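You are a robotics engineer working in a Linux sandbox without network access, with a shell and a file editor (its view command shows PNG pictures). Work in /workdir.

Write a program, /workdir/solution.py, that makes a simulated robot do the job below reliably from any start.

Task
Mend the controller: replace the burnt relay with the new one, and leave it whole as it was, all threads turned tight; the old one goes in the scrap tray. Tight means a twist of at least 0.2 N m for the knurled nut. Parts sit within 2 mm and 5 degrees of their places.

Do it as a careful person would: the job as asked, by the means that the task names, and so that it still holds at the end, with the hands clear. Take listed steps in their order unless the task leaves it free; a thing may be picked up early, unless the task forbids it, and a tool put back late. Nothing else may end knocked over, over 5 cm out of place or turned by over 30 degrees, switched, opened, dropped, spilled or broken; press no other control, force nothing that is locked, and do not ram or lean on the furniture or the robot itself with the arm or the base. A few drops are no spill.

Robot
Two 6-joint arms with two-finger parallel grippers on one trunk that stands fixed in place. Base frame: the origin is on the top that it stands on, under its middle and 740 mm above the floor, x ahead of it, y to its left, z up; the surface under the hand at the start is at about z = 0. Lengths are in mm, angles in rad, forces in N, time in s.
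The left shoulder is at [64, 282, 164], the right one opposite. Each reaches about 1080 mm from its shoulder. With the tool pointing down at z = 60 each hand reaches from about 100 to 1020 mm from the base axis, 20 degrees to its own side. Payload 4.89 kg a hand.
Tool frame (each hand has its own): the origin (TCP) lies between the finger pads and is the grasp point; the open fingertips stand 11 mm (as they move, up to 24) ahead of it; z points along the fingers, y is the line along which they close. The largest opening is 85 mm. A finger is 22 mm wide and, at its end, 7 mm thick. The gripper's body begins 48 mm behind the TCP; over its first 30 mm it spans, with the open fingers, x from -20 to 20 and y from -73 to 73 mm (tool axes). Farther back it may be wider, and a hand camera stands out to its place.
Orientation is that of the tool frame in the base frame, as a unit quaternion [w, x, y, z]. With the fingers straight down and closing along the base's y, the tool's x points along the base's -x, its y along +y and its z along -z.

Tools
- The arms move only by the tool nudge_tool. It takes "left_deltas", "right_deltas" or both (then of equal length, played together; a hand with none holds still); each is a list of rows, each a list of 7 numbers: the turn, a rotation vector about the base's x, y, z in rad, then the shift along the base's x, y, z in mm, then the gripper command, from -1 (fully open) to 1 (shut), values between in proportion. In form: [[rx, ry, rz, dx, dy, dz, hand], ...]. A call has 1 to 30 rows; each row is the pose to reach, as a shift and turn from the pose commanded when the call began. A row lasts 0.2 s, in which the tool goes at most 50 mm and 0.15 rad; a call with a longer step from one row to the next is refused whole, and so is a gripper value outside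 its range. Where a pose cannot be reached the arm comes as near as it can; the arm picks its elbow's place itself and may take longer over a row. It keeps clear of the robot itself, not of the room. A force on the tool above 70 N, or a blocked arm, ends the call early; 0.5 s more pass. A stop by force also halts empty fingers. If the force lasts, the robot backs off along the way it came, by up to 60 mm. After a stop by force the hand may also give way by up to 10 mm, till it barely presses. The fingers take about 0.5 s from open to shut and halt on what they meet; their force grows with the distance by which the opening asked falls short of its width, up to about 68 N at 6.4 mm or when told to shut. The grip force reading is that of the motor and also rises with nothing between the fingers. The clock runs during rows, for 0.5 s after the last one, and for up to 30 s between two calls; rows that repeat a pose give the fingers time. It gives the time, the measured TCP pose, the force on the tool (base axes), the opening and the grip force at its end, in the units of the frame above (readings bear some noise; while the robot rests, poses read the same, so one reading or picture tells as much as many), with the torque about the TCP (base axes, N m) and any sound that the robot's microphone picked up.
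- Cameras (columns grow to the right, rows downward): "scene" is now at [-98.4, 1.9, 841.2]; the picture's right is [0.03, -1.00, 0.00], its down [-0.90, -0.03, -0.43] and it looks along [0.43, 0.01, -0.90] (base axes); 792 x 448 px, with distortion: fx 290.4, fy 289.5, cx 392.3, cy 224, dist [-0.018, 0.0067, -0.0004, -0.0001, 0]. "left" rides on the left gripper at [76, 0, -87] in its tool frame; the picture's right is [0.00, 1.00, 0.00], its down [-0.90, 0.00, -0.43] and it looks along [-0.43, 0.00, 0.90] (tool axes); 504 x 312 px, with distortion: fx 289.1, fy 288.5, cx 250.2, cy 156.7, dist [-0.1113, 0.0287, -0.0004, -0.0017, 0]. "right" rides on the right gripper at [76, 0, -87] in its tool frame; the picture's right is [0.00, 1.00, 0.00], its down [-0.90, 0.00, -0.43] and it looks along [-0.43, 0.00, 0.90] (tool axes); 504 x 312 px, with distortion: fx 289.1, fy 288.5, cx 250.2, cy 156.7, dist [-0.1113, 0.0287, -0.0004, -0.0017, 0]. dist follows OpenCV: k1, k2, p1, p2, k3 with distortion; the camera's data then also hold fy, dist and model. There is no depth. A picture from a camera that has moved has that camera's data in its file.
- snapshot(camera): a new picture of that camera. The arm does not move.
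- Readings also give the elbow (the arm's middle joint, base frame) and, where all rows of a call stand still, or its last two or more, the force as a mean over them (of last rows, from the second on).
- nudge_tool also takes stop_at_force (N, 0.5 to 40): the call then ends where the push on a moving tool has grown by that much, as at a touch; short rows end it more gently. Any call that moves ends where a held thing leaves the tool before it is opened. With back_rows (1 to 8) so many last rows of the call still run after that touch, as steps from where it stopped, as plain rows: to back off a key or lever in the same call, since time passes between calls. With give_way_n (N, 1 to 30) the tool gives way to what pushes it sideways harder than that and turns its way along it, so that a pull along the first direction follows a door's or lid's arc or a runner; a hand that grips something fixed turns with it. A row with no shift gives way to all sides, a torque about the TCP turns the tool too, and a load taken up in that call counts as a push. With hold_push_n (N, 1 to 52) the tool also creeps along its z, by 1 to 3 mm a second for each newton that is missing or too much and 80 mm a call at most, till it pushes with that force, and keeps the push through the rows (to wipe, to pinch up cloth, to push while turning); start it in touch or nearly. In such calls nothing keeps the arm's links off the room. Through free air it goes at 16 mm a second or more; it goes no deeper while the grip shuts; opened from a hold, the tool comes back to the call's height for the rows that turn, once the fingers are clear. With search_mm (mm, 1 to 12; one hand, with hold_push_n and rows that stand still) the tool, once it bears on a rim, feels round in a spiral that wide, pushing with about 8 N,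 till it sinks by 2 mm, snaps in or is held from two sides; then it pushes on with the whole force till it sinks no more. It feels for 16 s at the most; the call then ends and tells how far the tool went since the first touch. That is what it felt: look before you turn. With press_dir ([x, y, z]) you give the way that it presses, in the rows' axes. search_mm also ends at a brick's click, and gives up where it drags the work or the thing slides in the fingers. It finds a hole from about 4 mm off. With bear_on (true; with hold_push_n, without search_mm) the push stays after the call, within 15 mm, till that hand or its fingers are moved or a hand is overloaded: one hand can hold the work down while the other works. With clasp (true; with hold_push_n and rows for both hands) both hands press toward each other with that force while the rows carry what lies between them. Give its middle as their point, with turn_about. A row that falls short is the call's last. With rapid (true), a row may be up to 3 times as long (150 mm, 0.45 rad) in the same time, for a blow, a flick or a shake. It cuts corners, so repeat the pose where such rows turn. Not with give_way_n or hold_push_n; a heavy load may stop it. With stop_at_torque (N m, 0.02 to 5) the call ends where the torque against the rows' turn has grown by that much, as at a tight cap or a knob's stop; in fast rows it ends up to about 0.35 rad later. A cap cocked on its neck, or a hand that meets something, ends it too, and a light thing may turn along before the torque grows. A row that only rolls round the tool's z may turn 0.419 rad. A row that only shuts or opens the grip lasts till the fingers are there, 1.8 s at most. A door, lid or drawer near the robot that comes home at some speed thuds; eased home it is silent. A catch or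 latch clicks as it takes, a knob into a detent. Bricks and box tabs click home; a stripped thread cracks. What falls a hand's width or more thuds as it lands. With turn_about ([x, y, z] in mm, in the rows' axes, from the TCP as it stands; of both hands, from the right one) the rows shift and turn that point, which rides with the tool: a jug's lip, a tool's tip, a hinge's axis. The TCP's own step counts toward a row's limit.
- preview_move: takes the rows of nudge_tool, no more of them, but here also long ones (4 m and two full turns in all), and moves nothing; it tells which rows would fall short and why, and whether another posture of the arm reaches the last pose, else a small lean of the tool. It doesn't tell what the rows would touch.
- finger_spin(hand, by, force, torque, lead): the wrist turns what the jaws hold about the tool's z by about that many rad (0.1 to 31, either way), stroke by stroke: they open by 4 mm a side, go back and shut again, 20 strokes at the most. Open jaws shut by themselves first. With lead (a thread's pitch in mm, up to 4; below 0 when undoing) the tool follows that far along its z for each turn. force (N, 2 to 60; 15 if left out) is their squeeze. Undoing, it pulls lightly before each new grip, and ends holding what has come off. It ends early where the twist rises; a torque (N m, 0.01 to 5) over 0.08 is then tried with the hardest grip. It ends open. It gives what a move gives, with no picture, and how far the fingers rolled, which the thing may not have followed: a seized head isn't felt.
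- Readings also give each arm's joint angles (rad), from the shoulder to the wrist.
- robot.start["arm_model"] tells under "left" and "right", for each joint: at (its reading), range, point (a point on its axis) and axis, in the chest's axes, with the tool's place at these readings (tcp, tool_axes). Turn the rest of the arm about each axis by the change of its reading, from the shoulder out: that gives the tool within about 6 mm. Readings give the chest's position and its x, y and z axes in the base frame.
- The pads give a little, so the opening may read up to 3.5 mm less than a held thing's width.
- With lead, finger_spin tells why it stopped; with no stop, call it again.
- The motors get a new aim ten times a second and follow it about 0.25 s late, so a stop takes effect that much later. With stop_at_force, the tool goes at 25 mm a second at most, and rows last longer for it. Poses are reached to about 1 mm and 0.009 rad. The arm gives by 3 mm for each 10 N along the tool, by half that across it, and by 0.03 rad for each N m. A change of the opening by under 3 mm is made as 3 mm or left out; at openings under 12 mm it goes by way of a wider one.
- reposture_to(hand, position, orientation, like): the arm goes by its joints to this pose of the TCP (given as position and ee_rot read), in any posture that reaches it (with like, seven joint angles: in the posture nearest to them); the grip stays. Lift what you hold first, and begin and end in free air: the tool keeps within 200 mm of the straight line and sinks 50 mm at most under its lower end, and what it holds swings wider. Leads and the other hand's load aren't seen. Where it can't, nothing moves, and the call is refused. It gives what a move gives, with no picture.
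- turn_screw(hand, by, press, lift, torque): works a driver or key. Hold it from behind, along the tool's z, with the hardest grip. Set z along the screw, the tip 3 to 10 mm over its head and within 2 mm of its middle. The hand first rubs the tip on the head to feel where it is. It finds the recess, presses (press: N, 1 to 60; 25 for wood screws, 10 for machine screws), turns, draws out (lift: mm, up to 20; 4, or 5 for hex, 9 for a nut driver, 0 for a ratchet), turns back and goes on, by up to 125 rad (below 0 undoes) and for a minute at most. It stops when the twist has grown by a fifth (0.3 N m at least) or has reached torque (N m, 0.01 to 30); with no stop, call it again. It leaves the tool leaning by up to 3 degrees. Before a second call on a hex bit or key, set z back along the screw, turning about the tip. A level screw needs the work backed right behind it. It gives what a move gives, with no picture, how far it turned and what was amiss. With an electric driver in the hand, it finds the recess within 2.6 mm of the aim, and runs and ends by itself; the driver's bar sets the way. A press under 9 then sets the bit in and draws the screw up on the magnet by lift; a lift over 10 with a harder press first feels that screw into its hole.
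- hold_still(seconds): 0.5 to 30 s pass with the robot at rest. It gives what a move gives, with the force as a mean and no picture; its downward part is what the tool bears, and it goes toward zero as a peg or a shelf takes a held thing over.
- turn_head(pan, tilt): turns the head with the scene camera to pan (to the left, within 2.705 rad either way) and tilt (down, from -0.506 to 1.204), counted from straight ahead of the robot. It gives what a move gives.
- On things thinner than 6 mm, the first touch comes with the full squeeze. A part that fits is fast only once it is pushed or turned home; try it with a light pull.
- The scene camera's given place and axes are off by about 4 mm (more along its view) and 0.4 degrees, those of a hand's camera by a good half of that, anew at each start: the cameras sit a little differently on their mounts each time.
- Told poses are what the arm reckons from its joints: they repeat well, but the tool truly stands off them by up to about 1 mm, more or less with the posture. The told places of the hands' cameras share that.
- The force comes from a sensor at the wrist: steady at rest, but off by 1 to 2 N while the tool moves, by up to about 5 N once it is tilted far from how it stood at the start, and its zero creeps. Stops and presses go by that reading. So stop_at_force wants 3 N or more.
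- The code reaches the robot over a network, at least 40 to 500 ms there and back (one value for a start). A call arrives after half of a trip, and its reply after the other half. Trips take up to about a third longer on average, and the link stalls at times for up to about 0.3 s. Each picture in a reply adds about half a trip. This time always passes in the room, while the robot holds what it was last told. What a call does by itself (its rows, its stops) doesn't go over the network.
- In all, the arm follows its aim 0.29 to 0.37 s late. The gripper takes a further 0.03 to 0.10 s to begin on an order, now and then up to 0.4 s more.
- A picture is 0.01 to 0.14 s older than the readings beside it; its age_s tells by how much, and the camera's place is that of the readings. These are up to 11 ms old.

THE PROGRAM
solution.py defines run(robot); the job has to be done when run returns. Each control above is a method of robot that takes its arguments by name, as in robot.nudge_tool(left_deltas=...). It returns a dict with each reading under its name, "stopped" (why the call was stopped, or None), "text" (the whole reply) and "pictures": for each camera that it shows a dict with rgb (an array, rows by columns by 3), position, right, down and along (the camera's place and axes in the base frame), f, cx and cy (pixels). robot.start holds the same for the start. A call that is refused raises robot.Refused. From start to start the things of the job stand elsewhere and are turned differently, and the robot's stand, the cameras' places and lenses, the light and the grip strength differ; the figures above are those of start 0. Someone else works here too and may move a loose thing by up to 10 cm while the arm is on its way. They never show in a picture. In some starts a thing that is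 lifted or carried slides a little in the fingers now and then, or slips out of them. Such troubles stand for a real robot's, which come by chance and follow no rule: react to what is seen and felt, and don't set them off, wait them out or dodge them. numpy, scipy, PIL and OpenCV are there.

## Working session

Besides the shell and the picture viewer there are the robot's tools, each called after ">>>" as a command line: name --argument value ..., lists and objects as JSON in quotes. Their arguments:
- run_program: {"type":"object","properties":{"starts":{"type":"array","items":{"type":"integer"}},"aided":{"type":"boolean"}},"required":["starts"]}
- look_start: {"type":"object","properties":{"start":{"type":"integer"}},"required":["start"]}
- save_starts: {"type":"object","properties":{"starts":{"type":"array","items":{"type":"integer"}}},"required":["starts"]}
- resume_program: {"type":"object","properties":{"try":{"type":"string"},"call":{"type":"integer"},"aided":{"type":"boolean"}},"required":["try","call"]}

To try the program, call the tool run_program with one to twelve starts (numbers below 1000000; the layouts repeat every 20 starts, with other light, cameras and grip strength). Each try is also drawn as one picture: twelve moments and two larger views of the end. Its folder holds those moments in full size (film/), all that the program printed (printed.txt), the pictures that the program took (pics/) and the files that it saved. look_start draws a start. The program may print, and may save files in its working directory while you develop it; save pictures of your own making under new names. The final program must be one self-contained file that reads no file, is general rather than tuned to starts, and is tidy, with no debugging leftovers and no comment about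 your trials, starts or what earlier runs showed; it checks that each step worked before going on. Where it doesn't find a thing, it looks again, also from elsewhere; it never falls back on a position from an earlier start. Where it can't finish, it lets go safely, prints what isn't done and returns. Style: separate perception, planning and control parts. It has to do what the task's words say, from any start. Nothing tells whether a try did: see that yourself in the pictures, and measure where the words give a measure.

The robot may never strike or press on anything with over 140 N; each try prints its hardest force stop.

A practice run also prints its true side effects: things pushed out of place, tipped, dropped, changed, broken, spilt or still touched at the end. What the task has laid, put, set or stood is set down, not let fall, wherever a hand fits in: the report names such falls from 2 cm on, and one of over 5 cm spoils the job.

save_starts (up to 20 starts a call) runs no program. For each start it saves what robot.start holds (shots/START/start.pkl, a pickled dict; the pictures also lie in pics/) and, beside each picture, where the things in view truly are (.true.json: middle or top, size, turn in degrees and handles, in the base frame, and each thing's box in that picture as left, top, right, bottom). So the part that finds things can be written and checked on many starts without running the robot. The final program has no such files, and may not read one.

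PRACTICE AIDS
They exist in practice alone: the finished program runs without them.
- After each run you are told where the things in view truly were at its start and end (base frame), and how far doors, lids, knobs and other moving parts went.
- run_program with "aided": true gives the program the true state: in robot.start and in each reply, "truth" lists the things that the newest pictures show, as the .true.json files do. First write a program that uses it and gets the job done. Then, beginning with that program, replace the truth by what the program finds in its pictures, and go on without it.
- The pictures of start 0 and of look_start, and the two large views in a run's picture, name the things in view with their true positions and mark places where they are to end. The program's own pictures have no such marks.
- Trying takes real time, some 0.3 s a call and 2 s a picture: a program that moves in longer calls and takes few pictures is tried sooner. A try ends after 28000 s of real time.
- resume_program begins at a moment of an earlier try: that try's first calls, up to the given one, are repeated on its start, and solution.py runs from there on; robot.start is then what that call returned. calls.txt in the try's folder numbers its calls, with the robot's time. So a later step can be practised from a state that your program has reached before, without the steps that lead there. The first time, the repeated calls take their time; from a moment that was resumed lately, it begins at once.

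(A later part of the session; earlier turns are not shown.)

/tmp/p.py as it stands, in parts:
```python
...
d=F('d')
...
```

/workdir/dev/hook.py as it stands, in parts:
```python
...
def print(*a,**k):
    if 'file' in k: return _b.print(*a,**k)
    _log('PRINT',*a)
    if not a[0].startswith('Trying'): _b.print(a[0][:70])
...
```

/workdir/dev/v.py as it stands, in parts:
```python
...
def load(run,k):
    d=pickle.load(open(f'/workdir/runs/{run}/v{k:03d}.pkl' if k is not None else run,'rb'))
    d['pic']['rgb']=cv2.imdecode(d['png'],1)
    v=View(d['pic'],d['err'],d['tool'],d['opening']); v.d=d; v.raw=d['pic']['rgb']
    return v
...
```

```bash
cd /workdir && cat dev/src/h_job.py
```

```text
# ======================================================================================
# The job
# ======================================================================================

TIGHTENING_TORQUE = 0.35
HOLDING_FORCE = 40.0
NUDGES = [np.eye(4), *(shift(*step) for step in circle(0.9, count=6)), turn(z=0.7 * DEG), turn(z=-0.7 * DEG),
          *(shift(*step) for step in circle(1.8, count=8))]


class Repair(Worker):

    def __init__(self, robot):
        self.nuts = [make_nut(), make_nut()]
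        self.lid, self.bar, self.tray = make_lid(), make_bar(), make_tray()
        self.burnt, self.new = make_relay("burnt relay"), make_relay("new relay")
        self.new.fitted = False
        self.socket = None      # the relay's seat in the controller's frame
        super().__init__(robot, [*self.nuts, self.lid, self.bar, self.tray, self.burnt, self.new])
        self.bench.carve(View(robot.start["pictures"]["scene"]))

    def steps(self):
        return [("survey the controller", self.survey),
                ("find the new relay", partial(self.search, self.new)),
                *[("take off a nut", partial(self.take_off_nut, nut)) for nut in self.nuts],
                ("take off the lid", partial(self.take_off, self.lid)),
                ("take off the bar", partial(self.take_off, self.bar)),
                ("put the burnt relay in the tray", self.scrap_burnt_relay),
                ("plug in the new relay", self.plug_in_new_relay),
                ("put the bar back", partial(self.put_back, self.bar, BAR_SEAT)),
                ("put the lid back", partial(self.put_back, self.lid, LID_SEAT)),
                *[("screw a nut tight", partial(self.screw_on, nut, y)) for nut, y in zip(self.nuts, STUD_YS)],
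                ("check the work", self.inspect)]

    @property
    def controller(self):
        return self.bench.controller

    def survey(self):
        """Find the controller and the tray, and learn from the lid how the left camera sits."""
        view = self.overview()
        rough = find_controller(view)
        for place in corners((300, 450), (0, 200, -200), [0]):
            if rough is None and (view := self.look_over(place)):
                rough = find_controller(view)
        if rough is None:
            raise Lost("the controller cannot be found")
        self.place_controller(rough)
        self.spot(view, self.tray, place_of(rough), 450)

        views = []
        self.travel(self.left, rough @ shift(z=220) @ DOWN, 44)
        for yaw, height, back in ((-150, 190, -25), (-90, 200, 25), (0, 150, -25), (90, 150, 15), (90, 220, 10)):
            tool = rough @ shift(z=height) @ turn(z=yaw * DEG) @ DOWN @ shift(x=back)
            if self.left.arm.suits(tool):
                self.left.go(tool, rest=2)
                views.append(self.left.look())
        error, pose, share = fit_camera_mount(views, CLOSED, rough)
        if share < 0.8:
            raise Trouble("the controller does not look as expected")
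        self.left.mount_error = error
        self.place_controller(pose)
        for view in views:
            self.bench.carve(view)
        self.search(self.tray)

    def place_controller(self, pose):
        self.bench.controller = pose
        self.bench.explain(pose, OPEN_CONTROLLER[0], 14)
        self.lid.pose, self.bar.pose = pose @ shift(z=LID_SEAT), pose @ shift(z=BAR_SEAT)
        for nut, y in zip(self.nuts, STUD_YS):
            nut.pose = pose @ shift(0, y, NUT_SEAT)

    def measure_base(self):
        """The open base has some play in its nest: see where it stands now. Gives the view."""
        hand = self.left
        self.travel(hand, self.nearest(self.controller @ shift(z=135) @ turn(z=yaw) @ ACROSS @ shift(x=-12)
                                       for yaw in (0, np.pi)), 85)
        view = self.look(hand)
        pose, share = fit([view], BOARD, self.controller, LEVEL, reaches=(6, 3, 1.5))
        if share < 0.55:
            raise Trouble("the controller's board is not where it should be")
        self.bench.controller = pose
        return view

    def nearest(self, tools):
        """Of these poses, the one that the left wrist has to turn least for."""
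        arm = self.left.arm
        return min(tools, key=lambda tool: abs(arm.roll(tool) - arm.roll(self.left.aim)) + 9 * (not arm.suits(tool)))

    def refine(self, view, part, pose):
        pose, share = fit([view], part.outlines, pose, LEVEL, reaches=(4, 3, 2, 1.5))
        if share < 0.55:
            raise Trouble(f"the {part.name} is not where it should be")
        part.pose = pose

    # ---- the nuts

    def over_nut(self, place, end):
        """The tool on a nut at that place, with the wrist wound up to one end (1 or -1) of its turn."""
        arm = self.left.arm
        tool = shift(*place) @ shift(z=fingertip(NUT_WIDTH) - NUT_BITE) @ DOWN
        return tool @ turn(z=arm.roll(tool) - end * arm.roll_limit)

    def wind_to(self, end):
        """The turn that takes the left wrist to one end (1 or -1)."""
        return end * self.left.arm.roll_limit - self.left.arm.roll(self.left.aim)

    def reach_for_nut(self, nut, end):
        hand = self.left
        self.travel(hand, shift(z=45) @ self.over_nut(place_of(nut.pose), end), NUT_WIDTH + 11)
        self.refine(self.look(hand), nut, nut.pose)
        tool = self.over_nut(place_of(nut.pose), end)
        hand.settle(shift(z=16) @ tool, speed=150)
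        if hand.feel(tool):
            raise Trouble("the fingers met something beside the nut")
        hand.settle(tool)

    def take_off_nut(self, nut):
        if nut.fitted:
            self.unscrew(nut)
            self.set_aside(self.left)

    def unscrew(self, nut):
        """Turn stroke by stroke, with a light tug after each, till the nut comes off in the hand."""
        hand = self.left
        self.reach_for_nut(nut, -1)
        for _ in range(12):
            slack = hand.force[2]
            hand.set_opening(NUT_WIDTH - 8)
            if abs(hand.opening - NUT_WIDTH) > 3:
                raise Trouble("the fingers did not get the nut")
            angle = self.wind_to(1)
            rise = min(THREAD_PITCH * angle / (2 * np.pi), STUD_TOP + 7 - nut.pose[2, 3])
            nut.pose = shift(z=rise) @ nut.pose
            hand.roll(angle, rise, then=(2, 2, 2))
            if hand.force[2] > slack - 2.5:
                nut.pose = shift(z=2) @ nut.pose
                self.note_load(hand, nut)
                hand.move(shift(z=4) @ hand.aim, speed=20, rest=2)
                if hand.force[2] > slack - 2.5:
                    nut.fitted = False
                    return
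                hand.load, nut.pose = None, shift(z=-2) @ nut.pose
                hand.move(shift(z=-4) @ hand.aim, speed=20)
            hand.move(shift(z=-2) @ hand.aim)
            hand.set_opening(NUT_WIDTH + 11)
            hand.roll(self.wind_to(-1), then=(0, 0))
        raise Trouble("the nut does not come off")

    def screw_on(self, nut, y):
        hand = self.left
        if nut.fitted:
            self.reach_for_nut(nut, 1)
        else:
            self.start_nut(nut, y)
        for _ in range(9):
            hand.set_opening(NUT_WIDTH + 11)
            hand.roll(self.wind_to(1))
            hand.set_opening(NUT_WIDTH - 3.5)
            angle = self.wind_to(-1)
            sink = min(-THREAD_PITCH * angle / (2 * np.pi), nut.pose[2, 3] - NUT_SEAT)
            nut.pose = shift(z=-sink) @ nut.pose
            if hand.roll(angle, -sink, stop_at_torque=0.15) and nut.pose[2, 3] < NUT_SEAT + 2:
                break
        hand.set_opening(NUT_WIDTH + 11)
        hand.roll(-hand.arm.roll(hand.aim))
        stopped = self.link.call("finger_spin", hand=hand.side, by=12, force=25, torque=TIGHTENING_TORQUE,
                                 lead=THREAD_PITCH)
        hand.go(shift(z=45) @ hand.aim, speed=150, rest=1)
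        if "torque asked" not in str(stopped):
            raise Trouble("the nut did not come tight")
        seat = self.controller @ shift(0, y, NUT_SEAT)
        self.refine(self.look(hand), nut, seat)
        if gap(nut.pose, seat)[0] > 2:
            raise Trouble("the nut is not down on the lid")

    def start_nut(self, nut, y):
        """Set the nut on its stud and give it a first turn; a tug tells whether it has caught."""
        hand = self.left
        self.fetch(nut)
        perch = self.controller @ shift(0, y, STUD_TOP + 7)
        self.travel(hand, shift(z=14) @ self.over_nut(place_of(perch), 1))
        for offset in np.r_[np.zeros((1, 3)), circle(1.2, count=4)]:
            self.check_grip(hand)
            if length(hand.load_pose[:2, 3]) > 3.5 or abs(hand.load_pose[2, 2]) < np.cos(5 * DEG):
                break
            target = moved_to(self.over_nut(place_of(perch), 1) @ hand.load_pose, place_of(perch) + offset)
            tool = target @ inv(hand.load_pose)
            hand.settle(shift(z=3) @ tool)
            slack = hand.force[2]
            hand.feel(shift(z=-4) @ tool, 4, speed=5)
            hand.go(shift(z=-1.5) @ hand.aim)
            angle = self.wind_to(-1)
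            hand.roll(angle, THREAD_PITCH * angle / (2 * np.pi), then=(3.5, 3.5, 3.5), axis=place_of(target))
            if hand.force[2] < slack - 2.5:
                hand.go(shift(z=-2) @ hand.aim)
                nut.fitted, nut.pose, hand.load = True, shift(z=-1.5) @ target, None
                hand.set_opening(NUT_WIDTH + 11)
                hand.settle(self.over_nut(place_of(nut.pose), -1))
                return
            hand.go(shift(z=10) @ hand.aim)
            hand.roll(self.wind_to(1))
        raise Trouble("the nut does not catch its thread")

    # ---- the lid and the bar

    def grip_in_place(self, part):
        """Close the left hand on a part that sits in the controller."""
        def best_grasp():
            return self.nearest(tool for _, tool in grasps_from_above(part, part.grips[:1]))

        self.travel(self.left, best_grasp() @ shift(z=-HOVER), part.grips[0].width + SPARE_OPENING)
        self.refine(self.look(self.left), part, part.pose)
        self.grasp(self.left, part, best_grasp())

    def take_off(self, part):
        if part.fitted:
            self.grip_in_place(part)
            self.lift(self.left)
            self.set_aside(self.left)

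    def put_back(self, part, height):
        if part.fitted:
            return
        hand = self.left
        self.fetch(part)
        seat = self.controller @ shift(z=height)
        clear = shift(z=STUD_TOP + 12 + part.size[2] / 2 - height)
        self.travel(hand, clear @ seat @ inv(hand.load_pose))
        if not self.thread_on_studs(seat):
            hand.feel(clear @ seat @ inv(hand.load_pose), 15)
            self.set_aside(hand)
            self.measure_base()
            raise Trouble(f"the {part.name} does not go over the studs")
        self.leave_seated(seat)

    def thread_on_studs(self, seat):
        """Lower the held part till its holes have gone over the studs; True if it gets to its seat."""
        hand = self.left
        tips = STUD_TOP - seat[2, 3] - hand.load.hole_mouth
        for nudge in NUDGES:
            self.check_grip(hand)
            tool = seat @ nudge @ inv(hand.load_pose)
            hand.settle(shift(z=max(hand.aim[2, 3] - tool[2, 3], tips + 3)) @ tool)
            if hand.feel(shift(z=tips + 2) @ tool):
                return False
            if not hand.feel(shift(z=tips - 3) @ tool, 4, speed=4) or hand.pose[2, 3] < tool[2, 3] + tips - 2:
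                hand.feel(shift(z=-3) @ tool, 14, speed=10)
                if hand.pose[2, 3] < tool[2, 3] + 2.5:
                    return True
            hand.settle(shift(z=tips + 8) @ tool, speed=25)
        return False

    def leave_seated(self, seat):
        """Let go of the part and see that it stays in its seat. Gives the view."""
        part = self.left.load
        part.fallen = True
        self.release(self.left, seat)
        view = self.look(self.left)
        pose, share = fit([view], part.outlines, seat, LEVEL, reaches=(4, 3, 2, 1.5))
        if share < 0.6 or np.greater(gap(pose, seat), (2, 3 * DEG)).any():
            raise Trouble(f"the {part.name} does not seem to sit right")
        part.pose, part.fitted, part.fallen = pose, True, False
        return view

    # ---- the relays

    def is_in_tray(self, part):
        return np.less(abs(place_of(inv(self.tray.pose) @ part.pose)), (36, 50, 14)).all()

    def scrap_burnt_relay(self):
        relay = self.burnt
        if relay.fitted:
            self.pull_burnt_relay()
        if not self.is_in_tray(relay):
            self.lay_in_tray(self.take(relay))
        view = self.look_over(place_of(self.tray.pose)) or self.overview()
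        if not sees_in_tray(view, self.tray, relay):
            self.search(self.tray)
            relay.fallen = True
            raise Trouble("the burnt relay does not show in the tray")

    def lay_in_tray(self, hand):
        part, tray = hand.load, self.tray
        for _ in range(4):
            places = [(cost, part.resting(attitude, *tray.pose[:2, 3], TRAY_FLOOR) @ inv(hand.load_pose))
                      for cost, attitude in yawed(laid_flat(part, hand.pose, hand.load_pose))]
            tool = self.choose(hand, places, part)
            if tool is None:
                break
            place = tool @ hand.load_pose
            self.travel(hand, shift(z=25) @ tool)
            if sees_tray(self.check_grip(hand), tray):
                return self.set_down(hand, place)
            view = self.look_from(lookouts(place_of(tray.pose), 130), [hand])
            if view is None or not self.spot(view, tray, place_of(tray.pose), 150):
                break
        self.set_aside(hand)
        self.search(tray)
        raise Trouble(f"the {part.name} could not be taken to the tray")

    def pull_burnt_relay(self):
        """Pull with the left hand while the right one holds the base down; they lean apart."""
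        hand, relay = self.left, self.burnt
        view = self.measure_base()
        self.socket = find_burnt_socket(view, self.controller)
        relay.pose = self.controller @ self.socket
        here = self.controller @ shift(y=self.socket[1, 3])
        pull = here @ shift(0, 2.5, 48.5) @ turn(x=-21 * DEG) @ turn(z=np.pi) @ ACROSS @ shift(z=-17)
        self.travel(hand, pull @ shift(z=-130), relay.size[0] + 8)
        with self.base_held_down(here):
            hand.settle(pull @ shift(z=-28), speed=150)
            if hand.feel(pull):
                raise Trouble("the fingers met something beside the burnt relay")
            slack = hand.force[2]
            self.close_on(hand, relay)
            while hand.pose[2, 3] < pull[2, 3] + 9 or slack - hand.force[2] > 4:
                if slack - hand.force[2] > 58:
                    raise Trouble("the burnt relay does not come out")
                hand.settle(shift(z=3) @ hand.aim, speed=8)
            relay.fitted = False

    @contextlib.contextmanager
    def base_held_down(self, here):
        """The right hand's open fingers, astride the relays, press on the board beside this socket."""
        left, right = self.left, self.right
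        hold = here @ shift(0, -16, BOARD_Z) @ turn(x=34 * DEG) @ ACROSS @ shift(-11, 0, -fingertip(63))
        way_in = [shift(*(back * here[:3, 1] + up * UP)) @ hold for back, up in ((-110, 130), (-30, 60), (-6, 25))]
        self.travel(right, way_in[0], 63, alone=False)
        try:
            right.go(*way_in, speed=120, rest=2)
            slack = right.force[2]
            if not right.lower_onto(hold, 5) or right.pose[2, 3] - hold[2, 3] > 5:
                raise Trouble("the right hand does not find the base")
            for _ in range(4):
                missing = HOLDING_FORCE - (right.force[2] - slack)
                if missing > 3:
                    right.settle(shift(z=-missing / 3) @ right.aim, speed=12)
            yield
        finally:
            self.relax(left)
            right.move(way_in[-1], speed=60, rest=3)
            right.go(*way_in[::-1], speed=120)
            left.go(shift(z=32) @ left.aim, shift(z=32) @ left.aim @ shift(z=-25), speed=80)

    def fetch_standing(self, relay):
        """Tip the relay over, a quarter turn at a time, till it stands on its pins, and take it so."""
        hand = self.left
        for _ in range(6):
            self.fetch(relay, relay_grasps)
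            if stands(relay):
                return
            tipped = turn(*-hand.pose[:3, 1] * np.pi / 2) @ hand.pose @ hand.load_pose
            self.set_aside(hand, levelled(tipped), relay_grasps)
        raise Trouble(f"the {relay.name} cannot be stood up")

    def plug_in_new_relay(self):
        relay = self.new
        self.measure_base()
        seat = self.controller @ self.socket
        if relay.fitted:
            self.grip_in_place(relay)
            relay.fitted = False
            home = self.press_home(seat @ inv(self.left.load_pose))
        else:
            self.fetch_standing(relay)
            home = self.insert(seat)
        if not home:
            raise Trouble("the new relay does not go into its socket")
        self.leave_seated(seat)
        self.measure_base()

    def insert(self, seat):
        hand = self.left
        self.travel(hand, shift(z=48) @ seat @ inv(hand.load_pose))
        self.check_grip(hand)
        if hand.feel(shift(z=14) @ seat @ inv(hand.load_pose)):
            return False
        for nudge in NUDGES:
            tool = seat @ nudge @ inv(hand.load_pose)
            hand.settle(shift(z=14) @ tool)
            if self.press_home(tool):
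                return True
        return False

    def press_home(self, tool):
        """Push the held relay down to its seat; True if two of snap, depth and a light pull say so."""
        hand = self.left
        slack = hand.force[2]
        hand.feel(tool, 6, speed=6)
        if hand.pose[2, 3] - tool[2, 3] > 10:
            return False
        snapped = self.link.heard("snap")
        for _ in range(14):
            push = hand.force[2] - slack
            if push > 54 or (snapped and push > 20):
                break
            hand.go(shift(z=-2.5) @ hand.aim, speed=8, rest=2)
            snapped = snapped or self.link.heard("snap")
        home = hand.pose
        hand.go(shift(z=2) @ home, speed=25, rest=2)
        signs = [snapped, home[2, 3] - tool[2, 3] < 1.2, hand.force[2] < slack - 2.5]
        hand.go(shift(z=-4) @ home, home, speed=15)
        return sum(signs) > 1

    # ---- mishaps and the end

    def recover(self, part):
        """Find a part that has got away, and lay it level on the mat unless it has dropped into place."""
        for _ in range(5):
            self.search(part)
            if not part.fallen or self.dropped_into_place(part):
                part.fallen = False
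                return
            spot = place_of(inv(self.controller) @ part.pose)
            if part in self.nuts and min(np.hypot(spot[0], spot[1] - y) for y in STUD_YS) < 2:
                self.unscrew(part)
            self.set_aside(self.take(part))
        raise Trouble(f"the {part.name} does not come to lie level")

    def dropped_into_place(self, part):
        if part in self.nuts or part in (self.burnt, self.new) and self.socket is None:
            return False
        seat = {self.lid: shift(z=LID_SEAT), self.bar: shift(z=BAR_SEAT)}.get(part, self.socket)
        off = inv(self.controller @ seat) @ part.pose
        end_for_end = part is not self.new and off[1, 1] < 0
        part.fitted = (length(off[:2, 3]) < 2.5 and off[2, 3] < 2 + part.legs
                       and length(turn_of(off @ turn(z=np.pi * end_for_end))) < 3 / max(part.size) + DEG)
        return part.fitted or part is self.burnt and self.is_in_tray(part)

    def tidy_up(self):
        self.empty_hands()
        for part in self.bench.parts:
            if part.fallen:
                self.recover(part)

    def inspect(self):
        self.scrap_burnt_relay()
        self.travel(self.left, self.controller @ shift(z=200) @ DOWN, 85)
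        pose, share = fit([self.left.look()], CLOSED, self.controller, LEVEL, reaches=(3, 2, 1.5))
        if share < 0.6 or np.greater(gap(pose, self.controller), (2.5, 3 * DEG)).any():
            raise Trouble("the controller does not look as it did")

    def withdraw(self):
        """Set down what is still held and take the hands clear of the work."""
        for action in (self.empty_hands, self.back_off, partial(self.rest, self.right), partial(self.rest, self.left)):
            with contextlib.suppress(Trouble):
                action()


def attempt(repair, step):
    """Do a step, starting it afresh from how things then lie when something goes wrong."""
    for tries_left in reversed(range(8)):
        try:
            repair.tidy_up()
            return step()
        except Trouble as trouble:
            with contextlib.suppress(Trouble):
                repair.back_off()
            if isinstance(trouble, Lost) or not tries_left:
                raise
            print(f"Trying again: {trouble}.")


def run(robot):
    repair = Repair(robot)
    steps = repair.steps()
    try:
        while steps:
            attempt(repair, steps[0][1])
            steps.pop(0)
    except Trouble as trouble:
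        print(f"Giving up: {trouble}. Not done: {'; '.join(name for name, _ in steps)}.")
    else:
        print("The relay is replaced and the controller is closed and tight.")
    repair.withdraw()
```

```bash
cd /workdir && cat dev/build.sh dev/hook.py dev/drop.py dev/v.py dev/ed.py dev/S dev/D dev/L dev/t12.py; ls dev runs
```

```text
cd /workdir; cat dev/src/*.py > dev/core.py; if [ "$1" = final ]; then cp dev/core.py solution.py; else cat dev/core.py dev/hook.py $1 > solution.py; fi; python3 -c "import solution"; wc -l dev/core.py


# ---------------- dev hook ----------------
import pickle as _pk, sys as _sys, traceback as _tb, time as _time
np.set_printoptions(precision=1,suppress=True,linewidth=250)
_S=dict(n=0,f=None,truth=None,k=0,job=None)
def _log(*a): print(*a,file=_S['f'],flush=True)
def _who():
    f=_sys._getframe(2); o=[]
    while f:
        if f.f_code.co_name not in('call','play','move','go','<genexpr>','<lambda>','attempt','run','_call','_pic','w') and f.f_globals is globals(): o.append(f.f_code.co_name)
        f=f.f_back
    return '<'.join([x for x in o if x not in('look','look_from')][:3])
def _P(T): return 'None' if T is None else '%s r%s'%(place_of(T),turn_of(T)/DEG)
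_call0=Link.call
def _call(self,name,**a):
    try: return _call0(self,name,**a)
    finally:
        r=self.reply; h=self.hands[0 if 'left_deltas' in a or a.get('hand')=='left' else 1]
        ex=[l for l in r['text'].split('\n') if not l.startswith(('time','left_','right_','chest','head pan')) and 'joints allow' not in l]
        _log('C %.1f'%r['time'],_who(),h.side[0],place_of(h.pose),'e',place_of(h.pose)-place_of(h.aim),'F',h.force,'w',h.opening,' | '.join(ex)[:130])
Link.call=_call
_pic0=Link.picture
def _pic(self,camera):
    r=self.robot.snapshot(camera=camera); _S['k']+=1; _S['truth']=r.get('truth')
    h=self.hands[0 if camera!='right' else 1]; pic=r['pictures'][camera]
    _pk.dump(dict(pic={**pic,'rgb':None},png=cv2.imencode('.png',np.asarray(pic['rgb']))[1],tool=None if camera=='scene' else h.pose,opening=h.opening,err=None if camera=='scene' else h.mount_error,truth=r.get('truth'),who=_who(),load=h.load and h.load.name,load_pose=h.load_pose,controller=_S['job'].bench.controller,map=cv2.imencode('.png',_S['job'].bench.unknown.astype(np.uint16))[1],parts=[(p.name,p.pose,p.fitted,p.fallen) for p in _S['job'].bench.parts]),open('v%03d.pkl'%_S['k'],'wb'))
    _log('P v%03d'%_S['k'],camera,_who())
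    tr=[t for t in r.get('truth') or [] if t['name'] not in('capacitor','heat sink','parts bin','leaflet','tray')]
    for t in tr:
        s=' '.join(str(v) for k,v in t.items() if k not in('size','box','boxes'))
        if s not in _S.setdefault('seen',set()): _S['seen'].add(s); _log('   T',s)
    return pic
Link.picture=_pic
def _wrap(name,fmt):
    f=globals()[name]
    def w(*a,**k):
        r=f(*a,**k); s=fmt(a,r)
        if s: _log('  ',name,s)
        return r
    globals()[name]=w
_wrap('find',lambda a,r:a[1].name+' '+_P(r))
_wrap('find_gripped',lambda a,r:'%s %s d%s'%(a[1].name,place_of(r),place_of(r)-place_of(a[2])))
_wrap('find_carried',lambda a,r:'%s d%s dr%s at %s'%(a[1].name,place_of(r)-place_of(a[2]),turn_of(r@inv(a[2]))/DEG,place_of(a[0].tool@r)))
class _R:
    def __init__(s,r): s._r=r
    def __getattr__(s,n): return getattr(s._r,n)
    def preview_move(s,**k):
        try: r=s._r.preview_move(**k)
        except s._r.Refused as e: _log('  PREVIEW refused',str(e)[:150]); raise
        if 'fall short' in r['text']: _log('  PREVIEW',len(list(k.values())[0]),np.array(list(k.values())[0][-1]),r['text'][:200].replace('\n',' '))
        return r
_wrap('fit',lambda a,r:(_sys._getframe(2).f_code.co_name not in('find_relay','find_level','best_fit','find_gripped','find_carried','<listcomp>','<genexpr>')) and '%s %s %.2f'%(_sys._getframe(2).f_code.co_name,_P(r[0]),r[1]))
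_wrap('fit_camera_mount',lambda a,r:'%s %s %.2f'%(_P(r[0]),_P(r[1]),r[2]))
_wrap('find_anyhow',lambda a,r:a[1].name+' '+_P(r)+('' if r is None else ' tilt %.0f'%(np.arccos(r[2,2].clip(-1,1))/DEG)))
_att0=attempt
def attempt(job,step):
    _S['job']=job; _log('STEP',getattr(step,'func',step).__name__,job.link.reply['time'],'cpu %.0f'%_time.process_time()); return _att0(job,step)
import builtins as _b
def print(*a,**k):
    if 'file' in k: return _b.print(*a,**k)
    _log('PRINT',*a)
    if not a[0].startswith('Trying'): _b.print(a[0][:70])
_T0=Trouble.__init__
def _ti(self,*a): _log('TROUBLE',*a); _T0(self,*a)
Trouble.__init__=_ti
_run0=run
def run(robot):
    _S['f']=open('log.txt','w'); _run0(_R(robot)); _log('END',_S['job'].link.reply['time'])
    _pk.dump(_S['job'].bench.unknown,open('map.pkl','wb'))

# ---------------- dev drop test ----------------
import random as _rnd
_D=dict(n={},rng=None,left={})
def _nudge(s,**k):
    job=_S['job']; side='left' if 'left_deltas' in k else 'right'; h=getattr(job,side); rows=k[side+'_deltas']
    if _D['rng'] is None: _D['rng']=_rnd.Random(int(np.asarray(s._r.start['pictures']['scene']['rgb']).sum())+SEED)
    who=_who()
    if h.load and not any(w in who for w in('press_home','pull_burnt','roll')) and h.load.name.split()[-1] in KINDS:
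        key=(_S['step'],h.load.name)
        if key not in _D['left']: _D['left'][key]=_D['rng'].random()<PROB
        if _D['left'][key]:
            start=h.pose@h.load_pose
            for i,r in enumerate(rows):
                p=place_of(start)+r[3:6]; c=place_of(inv(job.controller)@shift(*p)); m=max(h.load.size)/3
                over=abs(c[0])<70+m and abs(c[1])<120+m
                step=length(np.subtract(r[3:6],rows[i-1][3:6] if i else 0))
                if _D['rng'].random()<step/(130 if over else 900):
                    _D['left'][key]=False; g=float(np.clip(1-2*(h.opening+14)/85,-1,1))
                    new=rows[:i+1]+[[*q[:6],g] for q in (rows[i+1:i+2] or [r])]
                    _log('DROP',h.load.name,who,p,'rel',c)
                    s._r.nudge_tool(**{side+'_deltas':new})
                    rep=dict(s._r.nudge_tool(**{side+'_deltas':[[0,0,0,0,0,0,r[6]]]})); rep['stopped']='the held thing left the tool'
                    return rep
    return s._r.nudge_tool(**k)
_R.nudge_tool=_nudge
_att1=attempt
def attempt(job,step):
    _S['step']=_S.get('step',0)+1
    return _att1(job,step)
SEED=1; PROB=0.5; KINDS=('nut','lid','bar','relay')
import sys,pickle,glob,numpy as np,cv2
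sys.path.insert(0,'/workdir/dev')
from core import *
import core
np.set_printoptions(precision=1,suppress=True,linewidth=200)
def P(T): return 'None' if T is None else '%s r%s'%(place_of(T),turn_of(T)/DEG)
def load(run,k):
    d=pickle.load(open(f'/workdir/runs/{run}/v{k:03d}.pkl' if k is not None else run,'rb'))
    d['pic']['rgb']=cv2.imdecode(d['png'],1)
    v=View(d['pic'],d['err'],d['tool'],d['opening']); v.d=d; v.raw=d['pic']['rgb']
    return v
def mk(name): return dict(nut=make_nut,lid=make_lid,bar=make_bar,tray=make_tray)[name]() if 'relay' not in name else make_relay(name)
def draw(v,items=(),s=1.5,gamma=0.8):
    im=cv2.resize((255*(v.raw/255.)**gamma).astype(np.uint8),None,fx=s,fy=s,interpolation=cv2.INTER_CUBIC)[...,::-1].copy()
    for outlines,pose,col in items:
        if pose is None: continue
        for o in outlines:
            pts,nr,found,seen=match_edges(v,o,pose,1.5)
            local=carried(inv(v.camera)@pose,o.points); fl=(local[:,:2]/np.maximum(local[:,2:],20)*300).astype(np.float32)
            ring=cv2.convexHull(fl,returnPoints=False)[:,0]; q=o.points[ring]
            q=np.concatenate([np.linspace(a,b,8) for a,b in zip(q,np.roll(q,-1,0))])
            px=(v.project(carried(pose,q))+.5)*s-.5
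            cv2.polylines(im,[(px*16).astype(np.int32)],True,col,1,cv2.LINE_AA,4)
            for f in found: cv2.circle(im,tuple(((f+.5)*s).astype(int)),1,(0,0,255),-1)
    return im
def out(ims,cols=2):
    h=max(i.shape[0] for i in ims); w=max(i.shape[1] for i in ims)
    ims=[cv2.copyMakeBorder(i,0,h-i.shape[0],0,w-i.shape[1],0) for i in ims]
    while len(ims)%cols: ims.append(0*ims[0])
    cv2.imwrite('/workdir/dev/out.png',np.vstack([np.hstack(ims[i:i+cols]) for i in range(0,len(ims),cols)]))
def pics(pattern,who):
    import re
    for log in sorted(glob.glob(f'/workdir/runs/{pattern}/log.txt')):
        run=log.split('/')[-2]
        for l in open(log):
            if l.startswith('P v') and re.search(who,l): yield run,int(l[3:6]),load(run,int(l[3:6]))
NAMES={'nut':'knurled nut','lid':'finned lid','bar':'hold-down bar','new relay':'new relay','burnt relay':'burnt relay','tray':'scrap tray'}
def truth(d,name,near):
    c=[t for t in d['truth'] or [] if t['name']==NAMES[name] and 'centre' in t]
    return min(c,key=lambda t:length(np.array(t['centre'])-near)) if c else None
def crop(v,items,at,r=45,s=3):
    im=draw(v,items,s); c=(v.project(at)*s).astype(int); r=int(r*s)
    im=cv2.copyMakeBorder(im,2000,2000,2000,2000,0); c=np.clip(c,-1500,2500)+2000
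    return im[c[1]-r:c[1]+r,c[0]-r:c[0]+r]
def explain(V,q,near,oth):
    cf,bf=core.colour_fits,core.best_fit
    def c(*a):
        r=cf(*a); seen=[]
        for g,s in r:
            if all(gap(g,o)[0]>15 for o in seen) and len(seen)<4: seen.append(g); print('  rough',place_of(g),'z',g[:3,2]*10,'y',g[:3,1]*10,'%.2f'%s,sum(gap(g,o)[0]<15 for o,_ in r))
        return r
    def b(*a,**k):
        r=bf(*a,**k); print('  best',place_of(r[0]),'z',r[0][:3,2]*10,'y',r[0][:3,1]*10,'%.2f'%r[1]); explain.best=r[0]; return r
    core.colour_fits,core.best_fit=c,b; explain.best=None
    try: return q.pose if oth.spot_anyhow(V,q,near) else None
    finally: core.colour_fits,core.best_fit=cf,bf
def cases(pattern):
    """(run, index, views, part, others, result line) for each find_anyhow"""
    for log in sorted(glob.glob(f'/workdir/runs/{pattern}/log.txt')):
        run=log.split('/')[-2]; ks=[]; n=0; first=False; tr={}
        for l in open(log):
            if l.startswith('DROP'): first=True
            if l.startswith('P v'): ks=ks+[int(l[3:6])] if 'look_around' in l or 'look_from' in l else []
            if 'find_anyhow' in l and ks:
                name=l.split('find_anyhow ')[1].split(' [')[0].replace(' None\n',''); yield run,n,ks[-4:],name,first,l.strip(); n+=1; ks=[]; first=False
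def case(run,ks,name):
    V=[load(run,k) for k in ks]; parts=[]
    for n,p,fi,fa in V[0].d['parts']: q=mk(n); q.pose,q.fitted,q.fallen=p,fi,fa; parts.append(q)
    q=[p for p in parts if p.name==name and p.fallen][0]
    w=Repair.__new__(Repair); w.bench=Bench(parts,(60,420),(60,-420)); w.bench.controller=V[0].d['controller']; w.bench.unknown=cv2.imdecode(V[-1].d['map'],-1).astype(float); w.bench.carve(V[-1])
    T=[t for v in V for t in v.d['truth'] or [] if t['name']==NAMES[name] and 'centre' in t]
    T=[t for t in T if all(length(np.array(t['centre'])-place_of(o.pose))>10 for o in parts if o is not q and o.name==name)]
    return V,q,w,(T[-1] if T else None)
import re
class F:
    def __init__(s,n):
        import glob; s.p=glob.glob(f'/workdir/dev/src/{n}*.py')[0] if len(n)==1 else n; s.s=open(s.p).read()
    def r(s,a,b,n=1):
        assert s.s.count(a)>=1,('missing',a[:70]); assert n==0 or s.s.count(a)==n,('count',s.s.count(a),a[:70]); s.s=s.s.replace(a,b); return s
    def f(s,name,new):
        """replace a def (top level or method) by name"""
        m=re.search(r'^( *)(@staticmethod\n *)?def %s\('%name,s.s,re.M); assert m,name
        ind=len(m.group(1)); lines=s.s[m.end():].split('\n'); n=1
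        while n<len(lines) and (not lines[n].strip() or len(lines[n])-len(lines[n].lstrip())>ind): n+=1
        while not lines[n-1].strip(): n-=1
        end=m.end()+len('\n'.join(lines[:n]))+1
        if not new:
            while s.s[end:end+1]=='\n': end+=1
        s.s=s.s[:m.start()]+new.lstrip('\n')+s.s[end:]; return s
    def w(s): open(s.p,'w').write(s.s)
#!/usr/bin/env python3
import sys,glob,re,collections
for f in sorted(glob.glob(f'/workdir/runs/{sys.argv[1]}*/log.txt'),key=lambda f:int(re.search(r'start(\d+)',f).group(1))):
    L=open(f).read().split('\n'); c=collections.OrderedDict()
    for i,l in enumerate(L):
        if l.startswith('TROUBLE'):
            k=l[8:70].replace('the ','')
            if 'slipped' in l:
                m=re.match(r'C \S+ (\S+) . \[(.*?)\]',L[i+1]); k=k.replace(' out of fingers','')+' @'+(m.group(1)+' '+','.join('%.0f'%float(x) for x in m.group(2).split()) if m else '')
            c[k]=c.get(k,0)+1
    print(f.split('/')[-2][4:]+':','; '.join(k+(' x%d'%n if n>1 else '') for k,n in c.items()))
#!/usr/bin/env python3
import sys,glob,re
for f in sorted(glob.glob(f'/workdir/runs/{sys.argv[1]}*/log.txt'),key=lambda f:int(re.search(r'start(\d+)',f).group(1))):
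    print('\n==',f.split('/')[-2],end=''); n=0
    for l in open(f):
        l=re.sub(r'(\d)\.\d*',r'\1',re.sub(r' +',' ',l.strip())).replace('[ ','[').replace(' ]',']').replace('the ','')
        if l.startswith('DROP'): n=0; print('\n',re.sub(r' \S*<\S* ',' ',re.sub(r'\[.*rel ','',l[5:])),end=':')
        elif n>int(sys.argv[2] if len(sys.argv)>2 else 7): continue
        elif l.startswith('find_anyhow'): n+=1; print(' F'+re.sub(r' r\[.*\] tilt ','t',re.sub(r'find_anyhow [a-z ]+','',l)),end='')
        elif l.startswith('TROUBLE') and not('slipped' in l and n==0): n+=1; print(' !'+l[8:38],end='')
print()
#!/bin/bash
# usage: L run_start pattern before after [nth]
f=/workdir/runs/$1/log.txt; n=$(grep -n -E "$2" $f | sed -n "${5:-1}p" | cut -d: -f1)
sed -n "$((n-($3)>0?n-($3):1)),$((n+($4)))p" $f | grep -v -E "^   T ${KEEP:+zzzz}" | sed -E 's/ +/ /g; s/\[ /[/g; s/ \]/]/g; s/\(the readings.*//; s/stopped in row . \(.* changed by as.*/TOUCH/' | cut -c1-${W:-170}
from v import *
C={(r,n):(ks,name) for r,n,ks,name,f,l in cases(sys.argv[1]+'*')}
ims=[]
for a in sys.argv[2:]:
    s,n,*z=a.split(':'); r=f'{sys.argv[1]}_start{s}'; V,q,w,t=case(r,*C[r,int(n)])
    print(a,q.name,'near',place_of(q.pose),t and (t['centre'],t['yaw'],t['tilt']))
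    near=place_of(q.pose); f=explain(V,q,near,w); b=explain.best if f is None else f
    it=[(q.shell[:1],b,(255,0,255))]
    row=[crop(v,it,np.array(t['centre']),float(z[0]),110/float(z[0])) if z else draw(v,it,0.7) for v in V]
    ims+=(row+[0*row[0]]*4)[:4]
out(ims,4)
dev:
D
L
S
base.py
build.sh
core.py
drop.py
e1.py
e10.py
e11.py
e12.py
e13.py
e2.py
e3.py
e4.py
e5.py
e6.py
e7.py
e8.py
e9.py
ed.py
g1.py
hook.py
masks.py
mont.py
out.png
pr.sh
rect.py
showmap.py
src
src_024
t1.py
t10.py
t11.py
t12.py
t2.py
t3.py
t4.py
t5.py
t6.py
t7.py
t8.py
t9.py
v.py
x1.py

runs:
002_start1
003_start0
004_start0
005_start0
006_start0
007_start0
008_start0
009_start1
010_start0
011_start0
012_start1
013_start0
014_start0
015_start0
016_start0
017_start0
018_start0
018_start1
018_start10
018_start11
018_start13
018_start15
018_start17
018_start3
018_start4
018_start7
018_start8
018_start9
019_start0
019_start1
019_start2
019_start3
020_start0
020_start1
020_start3
020_start4
021_start3
022_start0
022_start1
022_start3
022_start4
023_start0
023_start10
023_start11
023_start13
023_start14
023_start17
023_start2
023_start5
023_start6
023_start7
023_start8
023_start9
024_start0
024_start10
024_start12
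024_start14
024_start15
024_start16
024_start18
024_start19
024_start5
025_start1
025_start2
025_start3
025_start4
025_start6
025_start7
```

```bash
cd /workdir && grep -h PREVIEW runs/025_start*/log.txt | sed -E 's/ +/ /g' | cut -c1-230 | awk 'NR%6==0' | head -30; grep -c PREVIEW runs/025_start*/log.txt runs/024_start*/log.txt
```

```text
 PREVIEW 7 [-0. -0. 1.7 42. 50.5 20.9 0.6] left hand would fall short: row 4, 5, 6, 7 (row 4: joint 6 at its end (1 is at the shoulder); short by 4.0 mm and 2.164 rad; another posture of the arm reaches the last pose)
 PREVIEW 7 [-0. -0. 1.7 95.6 5.5 20.9 0.6] left hand would fall short: row 4, 5, 6, 7 (row 4: joint 6 at its end (1 is at the shoulder); short by 7.0 mm and 2.217 rad; another posture of the arm reaches the last pose)
 PREVIEW 7 [ 0. 0. 2.1 -21.7 69.4 24.7 1. ] left hand would fall short: row 4, 5, 6, 7 (row 4: joint 6 at its end (1 is at the shoulder); short by 5.0 mm and 2.077 rad; another posture of the arm reaches the last pose)
 PREVIEW 7 [ 0. 0. 2.1 -47.4 -26.2 24.7 1. ] left hand would fall short: row 4, 5, 6, 7 (row 4: joint 6 at its end (1 is at the shoulder); short by 7.0 mm and 2.234 rad; another posture of the arm reaches the last pose)
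 PREVIEW 7 [ 0. 0. 2.1 56.9 31.9 21.7 1. ] left hand would fall short: row 4, 5, 6, 7 (row 4: joint 6 at its end (1 is at the shoulder); short by 4.0 mm and 2.059 rad; another posture of the arm reaches the last pose)
 PREVIEW 7 [ 0. 0. 2.1 -12. -88.7 21.7 1. ] left hand would fall short: row 4, 5, 6, 7 (row 4: joint 6 at its end (1 is at the shoulder); short by 9.0 mm and 2.356 rad; another posture of the arm reaches the last pose)
 PREVIEW 6 [ -0.3 0.5 2.5 65.5 75.5 100.1 1. ] left hand would fall short: row 4, 5, 6 (row 4: joint 6 at its end (1 is at the shoulder); short by 6.0 mm and 1.658 rad; another posture of the arm reaches the last pose)
 PREVIEW 6 [ -0.3 0.5 2.5 42. -61.4 100.1 1. ] left hand would fall short: row 4, 5, 6 (row 4: joint 6 at its end (1 is at the shoulder); short by 7.0 mm and 1.955 rad; another posture of the arm reaches the last pose)
 PREVIEW 7 [ -0.2 -0.5 -0.5 189.7 -497. -19. 1. ] left hand would fall short: row 4, 5, 6, 7 (row 4: the arm would meet the other arm; short by 98.0 mm and 0.14 rad; no clear posture reaches the last pose from here; it does with t
 PREVIEW 7 [ 0. 0. 1.6 110.1 -80.8 0. -1. ] left hand would fall short: row 4, 5, 6, 7 (row 4: joint 6 at its end (1 is at the shoulder); short by 14.0 mm and 2.443 rad; another posture of the arm reaches the last pose)
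 PREVIEW 7 [ 0. 0. 1.9 135.5 -11.9 0. -1. ] left hand would fall short: row 4, 5, 6, 7 (row 4: joint 6 at its end (1 is at the shoulder); short by 15.0 mm and 2.67 rad; another posture of the arm reaches the last pose)
 PREVIEW 6 [ 1.2 0.2 -2.9 -12.1 -3.1 -65.3 0.1] left hand would fall short: row 4, 5, 6 (row 4: the arm would meet the other arm; short by 3.0 mm and 0.733 rad; no clear posture reaches the last pose from here; it does with the to
 PREVIEW 7 [ -0. -0. 1.8 -44.1 57. 14.3 1. ] left hand would fall short: row 4, 5, 6, 7 (row 4: joint 6 at its end (1 is at the shoulder); short by 4.0 mm and 1.78 rad; another posture of the arm reaches the last pose)
 PREVIEW 7 [-0. -0. 1.5 56.2 33. 14.3 1. ] left hand would fall short: row 4, 5, 6, 7 (row 4: joint 6 at its end (1 is at the shoulder); short by 3.0 mm and 1.571 rad; another posture of the arm reaches the last pose)
 PREVIEW 7 [ -0. -0. 2. 53.2 -97.6 104. 0.3] left hand would fall short: row 4, 5, 6, 7 (row 4: joint 6 at its end (1 is at the shoulder); short by 7.0 mm and 1.222 rad; another posture of the arm reaches the last pose)
 PREVIEW 6 [ 0. -0. 2.3 -92.4 57. 104. 0.3] left hand would fall short: row 4, 5, 6 (row 4: joint 6 at its end (1 is at the shoulder); short by 1.0 mm and 0.314 rad; another posture of the arm reaches the last pose)
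 PREVIEW 6 [ -0. -0. 2.5 -43.4 56.8 24.6 1. ] left hand would fall short: row 4, 5, 6 (row 4: joint 6 at its end (1 is at the shoulder); short by 5.0 mm and 1.623 rad; another posture of the arm reaches the last pose)
 PREVIEW 6 [ -0. -0. 2.5 117.4 -78.2 24.6 1. ] left hand would fall short: row 4, 5, 6 (row 4: joint 6 at its end (1 is at the shoulder); short by 11.0 mm and 1.641 rad; another posture of the arm reaches the last pose)
 PREVIEW 7 [ -0. -0. 1.9 -44.4 59.2 54.8 -0.1] left hand would fall short: row 4, 5, 6, 7 (row 4: joint 6 at its end (1 is at the shoulder); short by 2.0 mm and 1.292 rad; another posture of the arm reaches the last pose)
 PREVIEW 7 [ 0. 0. 1.9 90.5 -65.5 0. -1. ] left hand would fall short: row 4, 5, 6, 7 (row 4: joint 6 at its end (1 is at the shoulder); short by 13.0 mm and 2.793 rad; another posture of the arm reaches the last pose)
 PREVIEW 7 [ 0. 0. 1.9 135.5 -11.9 0. -1. ] left hand would fall short: row 4, 5, 6, 7 (row 4: joint 6 at its end (1 is at the shoulder); short by 15.0 mm and 2.775 rad; another posture of the arm reaches the last pose)
 PREVIEW 6 [ -0. -0. 2.5 63.4 -33.3 27.7 1. ] left hand would fall short: row 4, 5, 6 (row 4: joint 6 at its end (1 is at the shoulder); short by 6.0 mm and 1.745 rad; another posture of the arm reaches the last pose)
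 PREVIEW 6 [ -0. -0. 2.5 -97.5 101.7 27.7 1. ] left hand would fall short: row 4, 5, 6 (row 4: joint 6 at its end (1 is at the shoulder); short by 12.0 mm and 1.798 rad; another posture of the arm reaches the last pose)
 PREVIEW 7 [ -0. 0. 1.6 -43.8 56.7 21.5 0.6] left hand would fall short: row 4, 5, 6, 7 (row 4: joint 6 at its end (1 is at the shoulder); short by 5.0 mm and 2.112 rad; another posture of the arm reaches the last pose)
 PREVIEW 7 [ -0. 0. 1.6 117.1 -78.3 21.5 0.6] left hand would fall short: row 4, 5, 6, 7 (row 4: joint 6 at its end (1 is at the shoulder); short by 12.0 mm and 2.269 rad; another posture of the arm reaches the last pose)
 PREVIEW 6 [ -0.4 -1. 2.4 69.6 18.8 123.1 0.1] left hand would fall short: row 4, 5, 6 (row 4: joint 6 at its end (1 is at the shoulder); short by 5.0 mm and 1.833 rad; another posture of the arm reaches the last pose)
 PREVIEW 7 [ -0.5 -0.8 2.1 -41.3 24.8 123.1 0.1] left hand would fall short: row 4, 5, 6, 7 (row 4: joint 6 at its end (1 is at the shoulder); short by 8.0 mm and 2.513 rad; another posture of the arm reaches the last pose)
 PREVIEW 6 [ -0. -0. 2.4 -43.9 56.9 17.6 1. ] left hand would fall short: row 4, 5, 6 (row 4: joint 6 at its end (1 is at the shoulder); short by 6.0 mm and 1.78 rad; another posture of the arm reaches the last pose)
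 PREVIEW 6 [ -0. -0. 2.4 -35.3 -41.7 17.6 1. ] left hand would fall short: row 4, 5, 6 (row 4: joint 6 at its end (1 is at the shoulder); short by 6.0 mm and 1.885 rad; another posture of the arm reaches the last pose)
 PREVIEW 7 [ -0. 0. 1.9 -57.4 74. 0. -1. ] left hand would fall short: row 4, 5, 6, 7 (row 4: joint 6 at its end (1 is at the shoulder); short by 8.0 mm and 2.513 rad; another posture of the arm reaches the last pose)
runs/025_start1/log.txt:140
runs/025_start2/log.txt:602
runs/025_start3/log.txt:151
runs/025_start4/log.txt:19
runs/025_start6/log.txt:77
runs/025_start7/log.txt:114
runs/024_start0/log.txt:0
runs/024_start10/log.txt:0
runs/024_start12/log.txt:2
runs/024_start14/log.txt:5
runs/024_start15/log.txt:1
runs/024_start16/log.txt:1
runs/024_start18/log.txt:0
runs/024_start19/log.txt:0
runs/024_start5/log.txt:0
```

```bash
cd /workdir && python3 -c "
import pickle,glob,numpy as np
np.set_printoptions(precision=3,suppress=True)
f=sorted(glob.glob('shots/*/start.pkl'))[0]; d=pickle.load(open(f,'rb')); print(f,list(d.keys()))
for s in ('left','right'):
    m=d['arm_model'][s]
    for k,v in m.items(): print(s,k,np.array(v).tolist())
print(d['chest position'] if 'chest position' in d else '')
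"; dev/D 025 7
```

```text
shots/0/start.pkl ['stopped', 'text', 'time', 'left_position', 'left_ee_rot', 'left_wrist_force', 'left_moment', 'left_gripper_width', 'left_finger_force', 'left_joint angles', 'left_elbow', 'right_position', 'right_ee_rot', 'right_wrist_force', 'right_moment', 'right_gripper_width', 'right_finger_force', 'right_joint angles', 'right_elbow', 'chest position', 'chest axes', 'head pan, tilt', 'pictures', 'arm_model']
left at [-0.03264, -0.01763, 0.00017, 1.56067, 1.54462, 1.56923, -0.03002]
left range [[-2.96706, 2.96706], [-1.65806, 1.95477], [0.0, 0.0], [0.03491, 2.86234], [-1.15192, 4.76475], [-2.96706, 2.96706], [-3.05433, 3.05433]]
left point [[60.0, 420.0, 0.0], [64.5, 282.1, 0.0], [64.5, 282.1, 0.0], [52.8, 412.8, 425.0], [444.4, 425.6, 435.8], [448.6, 298.6, 435.8], [548.7, 301.8, 336.0]]
left axis [[0.0, 0.0, -1.0], [-0.0327, 0.9995, 0.0], [0.0, 0.0, 0.0], [-0.0327, 0.9995, 0.0], [0.0327, -0.9995, 0.0], [0.9995, 0.0327, 0.0015], [-0.0016, 0.0015, 1.0]]
left slides [False, False, False, False, False, False, False]
left tcp [548.9, 301.6, 193.9]
left tool_axes [[-1.0, -0.0027, -0.0016], [-0.0027, 1.0, -0.0015], [0.0016, -0.0015, -1.0]]
right at [0.20036, 0.0473, 0.0, 1.71147, 1.75894, 1.57045, 0.20036]
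right range [[-2.96706, 2.96706], [-1.65806, 1.95477], [0.0, 0.0], [0.03491, 2.86234], [-1.15192, 4.76475], [-2.96706, 2.96706], [-3.05433, 3.05433]]
right point [[60.0, -420.0, 0.0], [32.5, -284.8, 0.0], [32.5, -284.8, 0.0], [78.3, -409.1, 424.6], [455.7, -332.5, 351.2], [430.4, -208.1, 351.2], [528.4, -188.1, 251.3]]
right axis [[0.0, 0.0, 1.0], [-0.199, 0.98, 0.0], [0.0, 0.0, 0.0], [-0.199, 0.98, 0.0], [0.199, -0.98, 0.0], [-0.98, -0.199, -0.0001], [0.0, 0.0004, -1.0]]
right slides [False, False, False, False, False, False, False]
right tcp [528.5, -188.1, 109.2]
right tool_axes [[-1.0, 0.0001, 0.0], [0.0001, 1.0, 0.0004], [0.0, 0.0004, -1.0]]
[-0.1, -0.1, 163.8]

== 025_start1
 nut [8 90 105]: F[319 287 5]t1
 lid [0 1 65]: F[271 59 46]t0
 bar [-76 44 102]: F[186 101 27]t71 !fingers did not get bar F[192 106 9]t75 F[529 556 5]t0
 burnt relay [29 -242 71]: F[292 -226 18]t89 !left hand cannot get at new re
 bar [111 215 154]: F[379 267 15]t3 F[549 439 5]t0
 lid [-0 -0 129]: F[269 59 53]t2 F[389 399 24]t0
 nut [33 -110 99]: F[357 -69 6]t3
== 025_start2
 nut [4 112 105]: F[322 181 11]t52 F[190 119 6]t3 !nut slipped out of fingers F[376 -74 7]t0
 lid [18 -131 121]: FNone FNone F[525 -9 77]t157 !no hand can get at lid FNone F[116 -150 45]t90 !a pose was out of reach F[115 -151 45]t90
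 bar [-10 -11 102]: F[220 32 5]t1
 nut [0 71 114]: F[320 132 83]t1 F[330 240 6]t6
 nut [55 -133 99]: F[285 -140 1]t2 F[330 -200 1]t3 F[330 -200 1]t1 F[330 -200 1]t1 F[330 -199 1]t3 !nut does not come to lie level F[329 -200 1]t1 F[329 -200 1]t1
== 025_start3
 lid [-0 1 84]: F[319 110 46]t0
 burnt relay [31 -114 113]: FNone !no hand can get at burnt relay F[317 63 29]t6 !fingers did not get burnt rela FNone F[522 188 40]t73 !no hand can get at burnt relay FNone
== 025_start4
 new relay [147 148 70]: F[569 221 35]t71 !no hand can get at new relay FNone !new relay slipped out of finge F[431 480 12]t91 !new relay slipped out of finge F[328 287 13]t89
== 025_start6
 nut [69 -71 104]: F[339 40 9]t36 !fingers met something on way t F[339 40 8]t36 !fingers met something on way t F[339 40 9]t36 !fingers met something on way t F[339 40 8]t36 !fingers met something on way t
 lid [10 16 181]: F[276 116 55]t5 F[470 400 24]t0 !burnt relay does not show in t FNone
 lid [202 287 123]: F[470 400 24]t0
 nut [34 71 113]: F[303 182 77]t1 F[390 180 6]t2
== 025_start7
 lid [33 176 122]: F[341 274 37]t17 F[390 459 24]t0
 bar [0 -0 67]: F[320 109 64]t1
 new relay [18 107 123]: F[322 74 28]t65 !fingers did not get new relay F[293 62 9]t15 !no hand can get at new relay FNone F[293 67 45]t4 !fingers did not get new relay F[293 149 6]t14
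```

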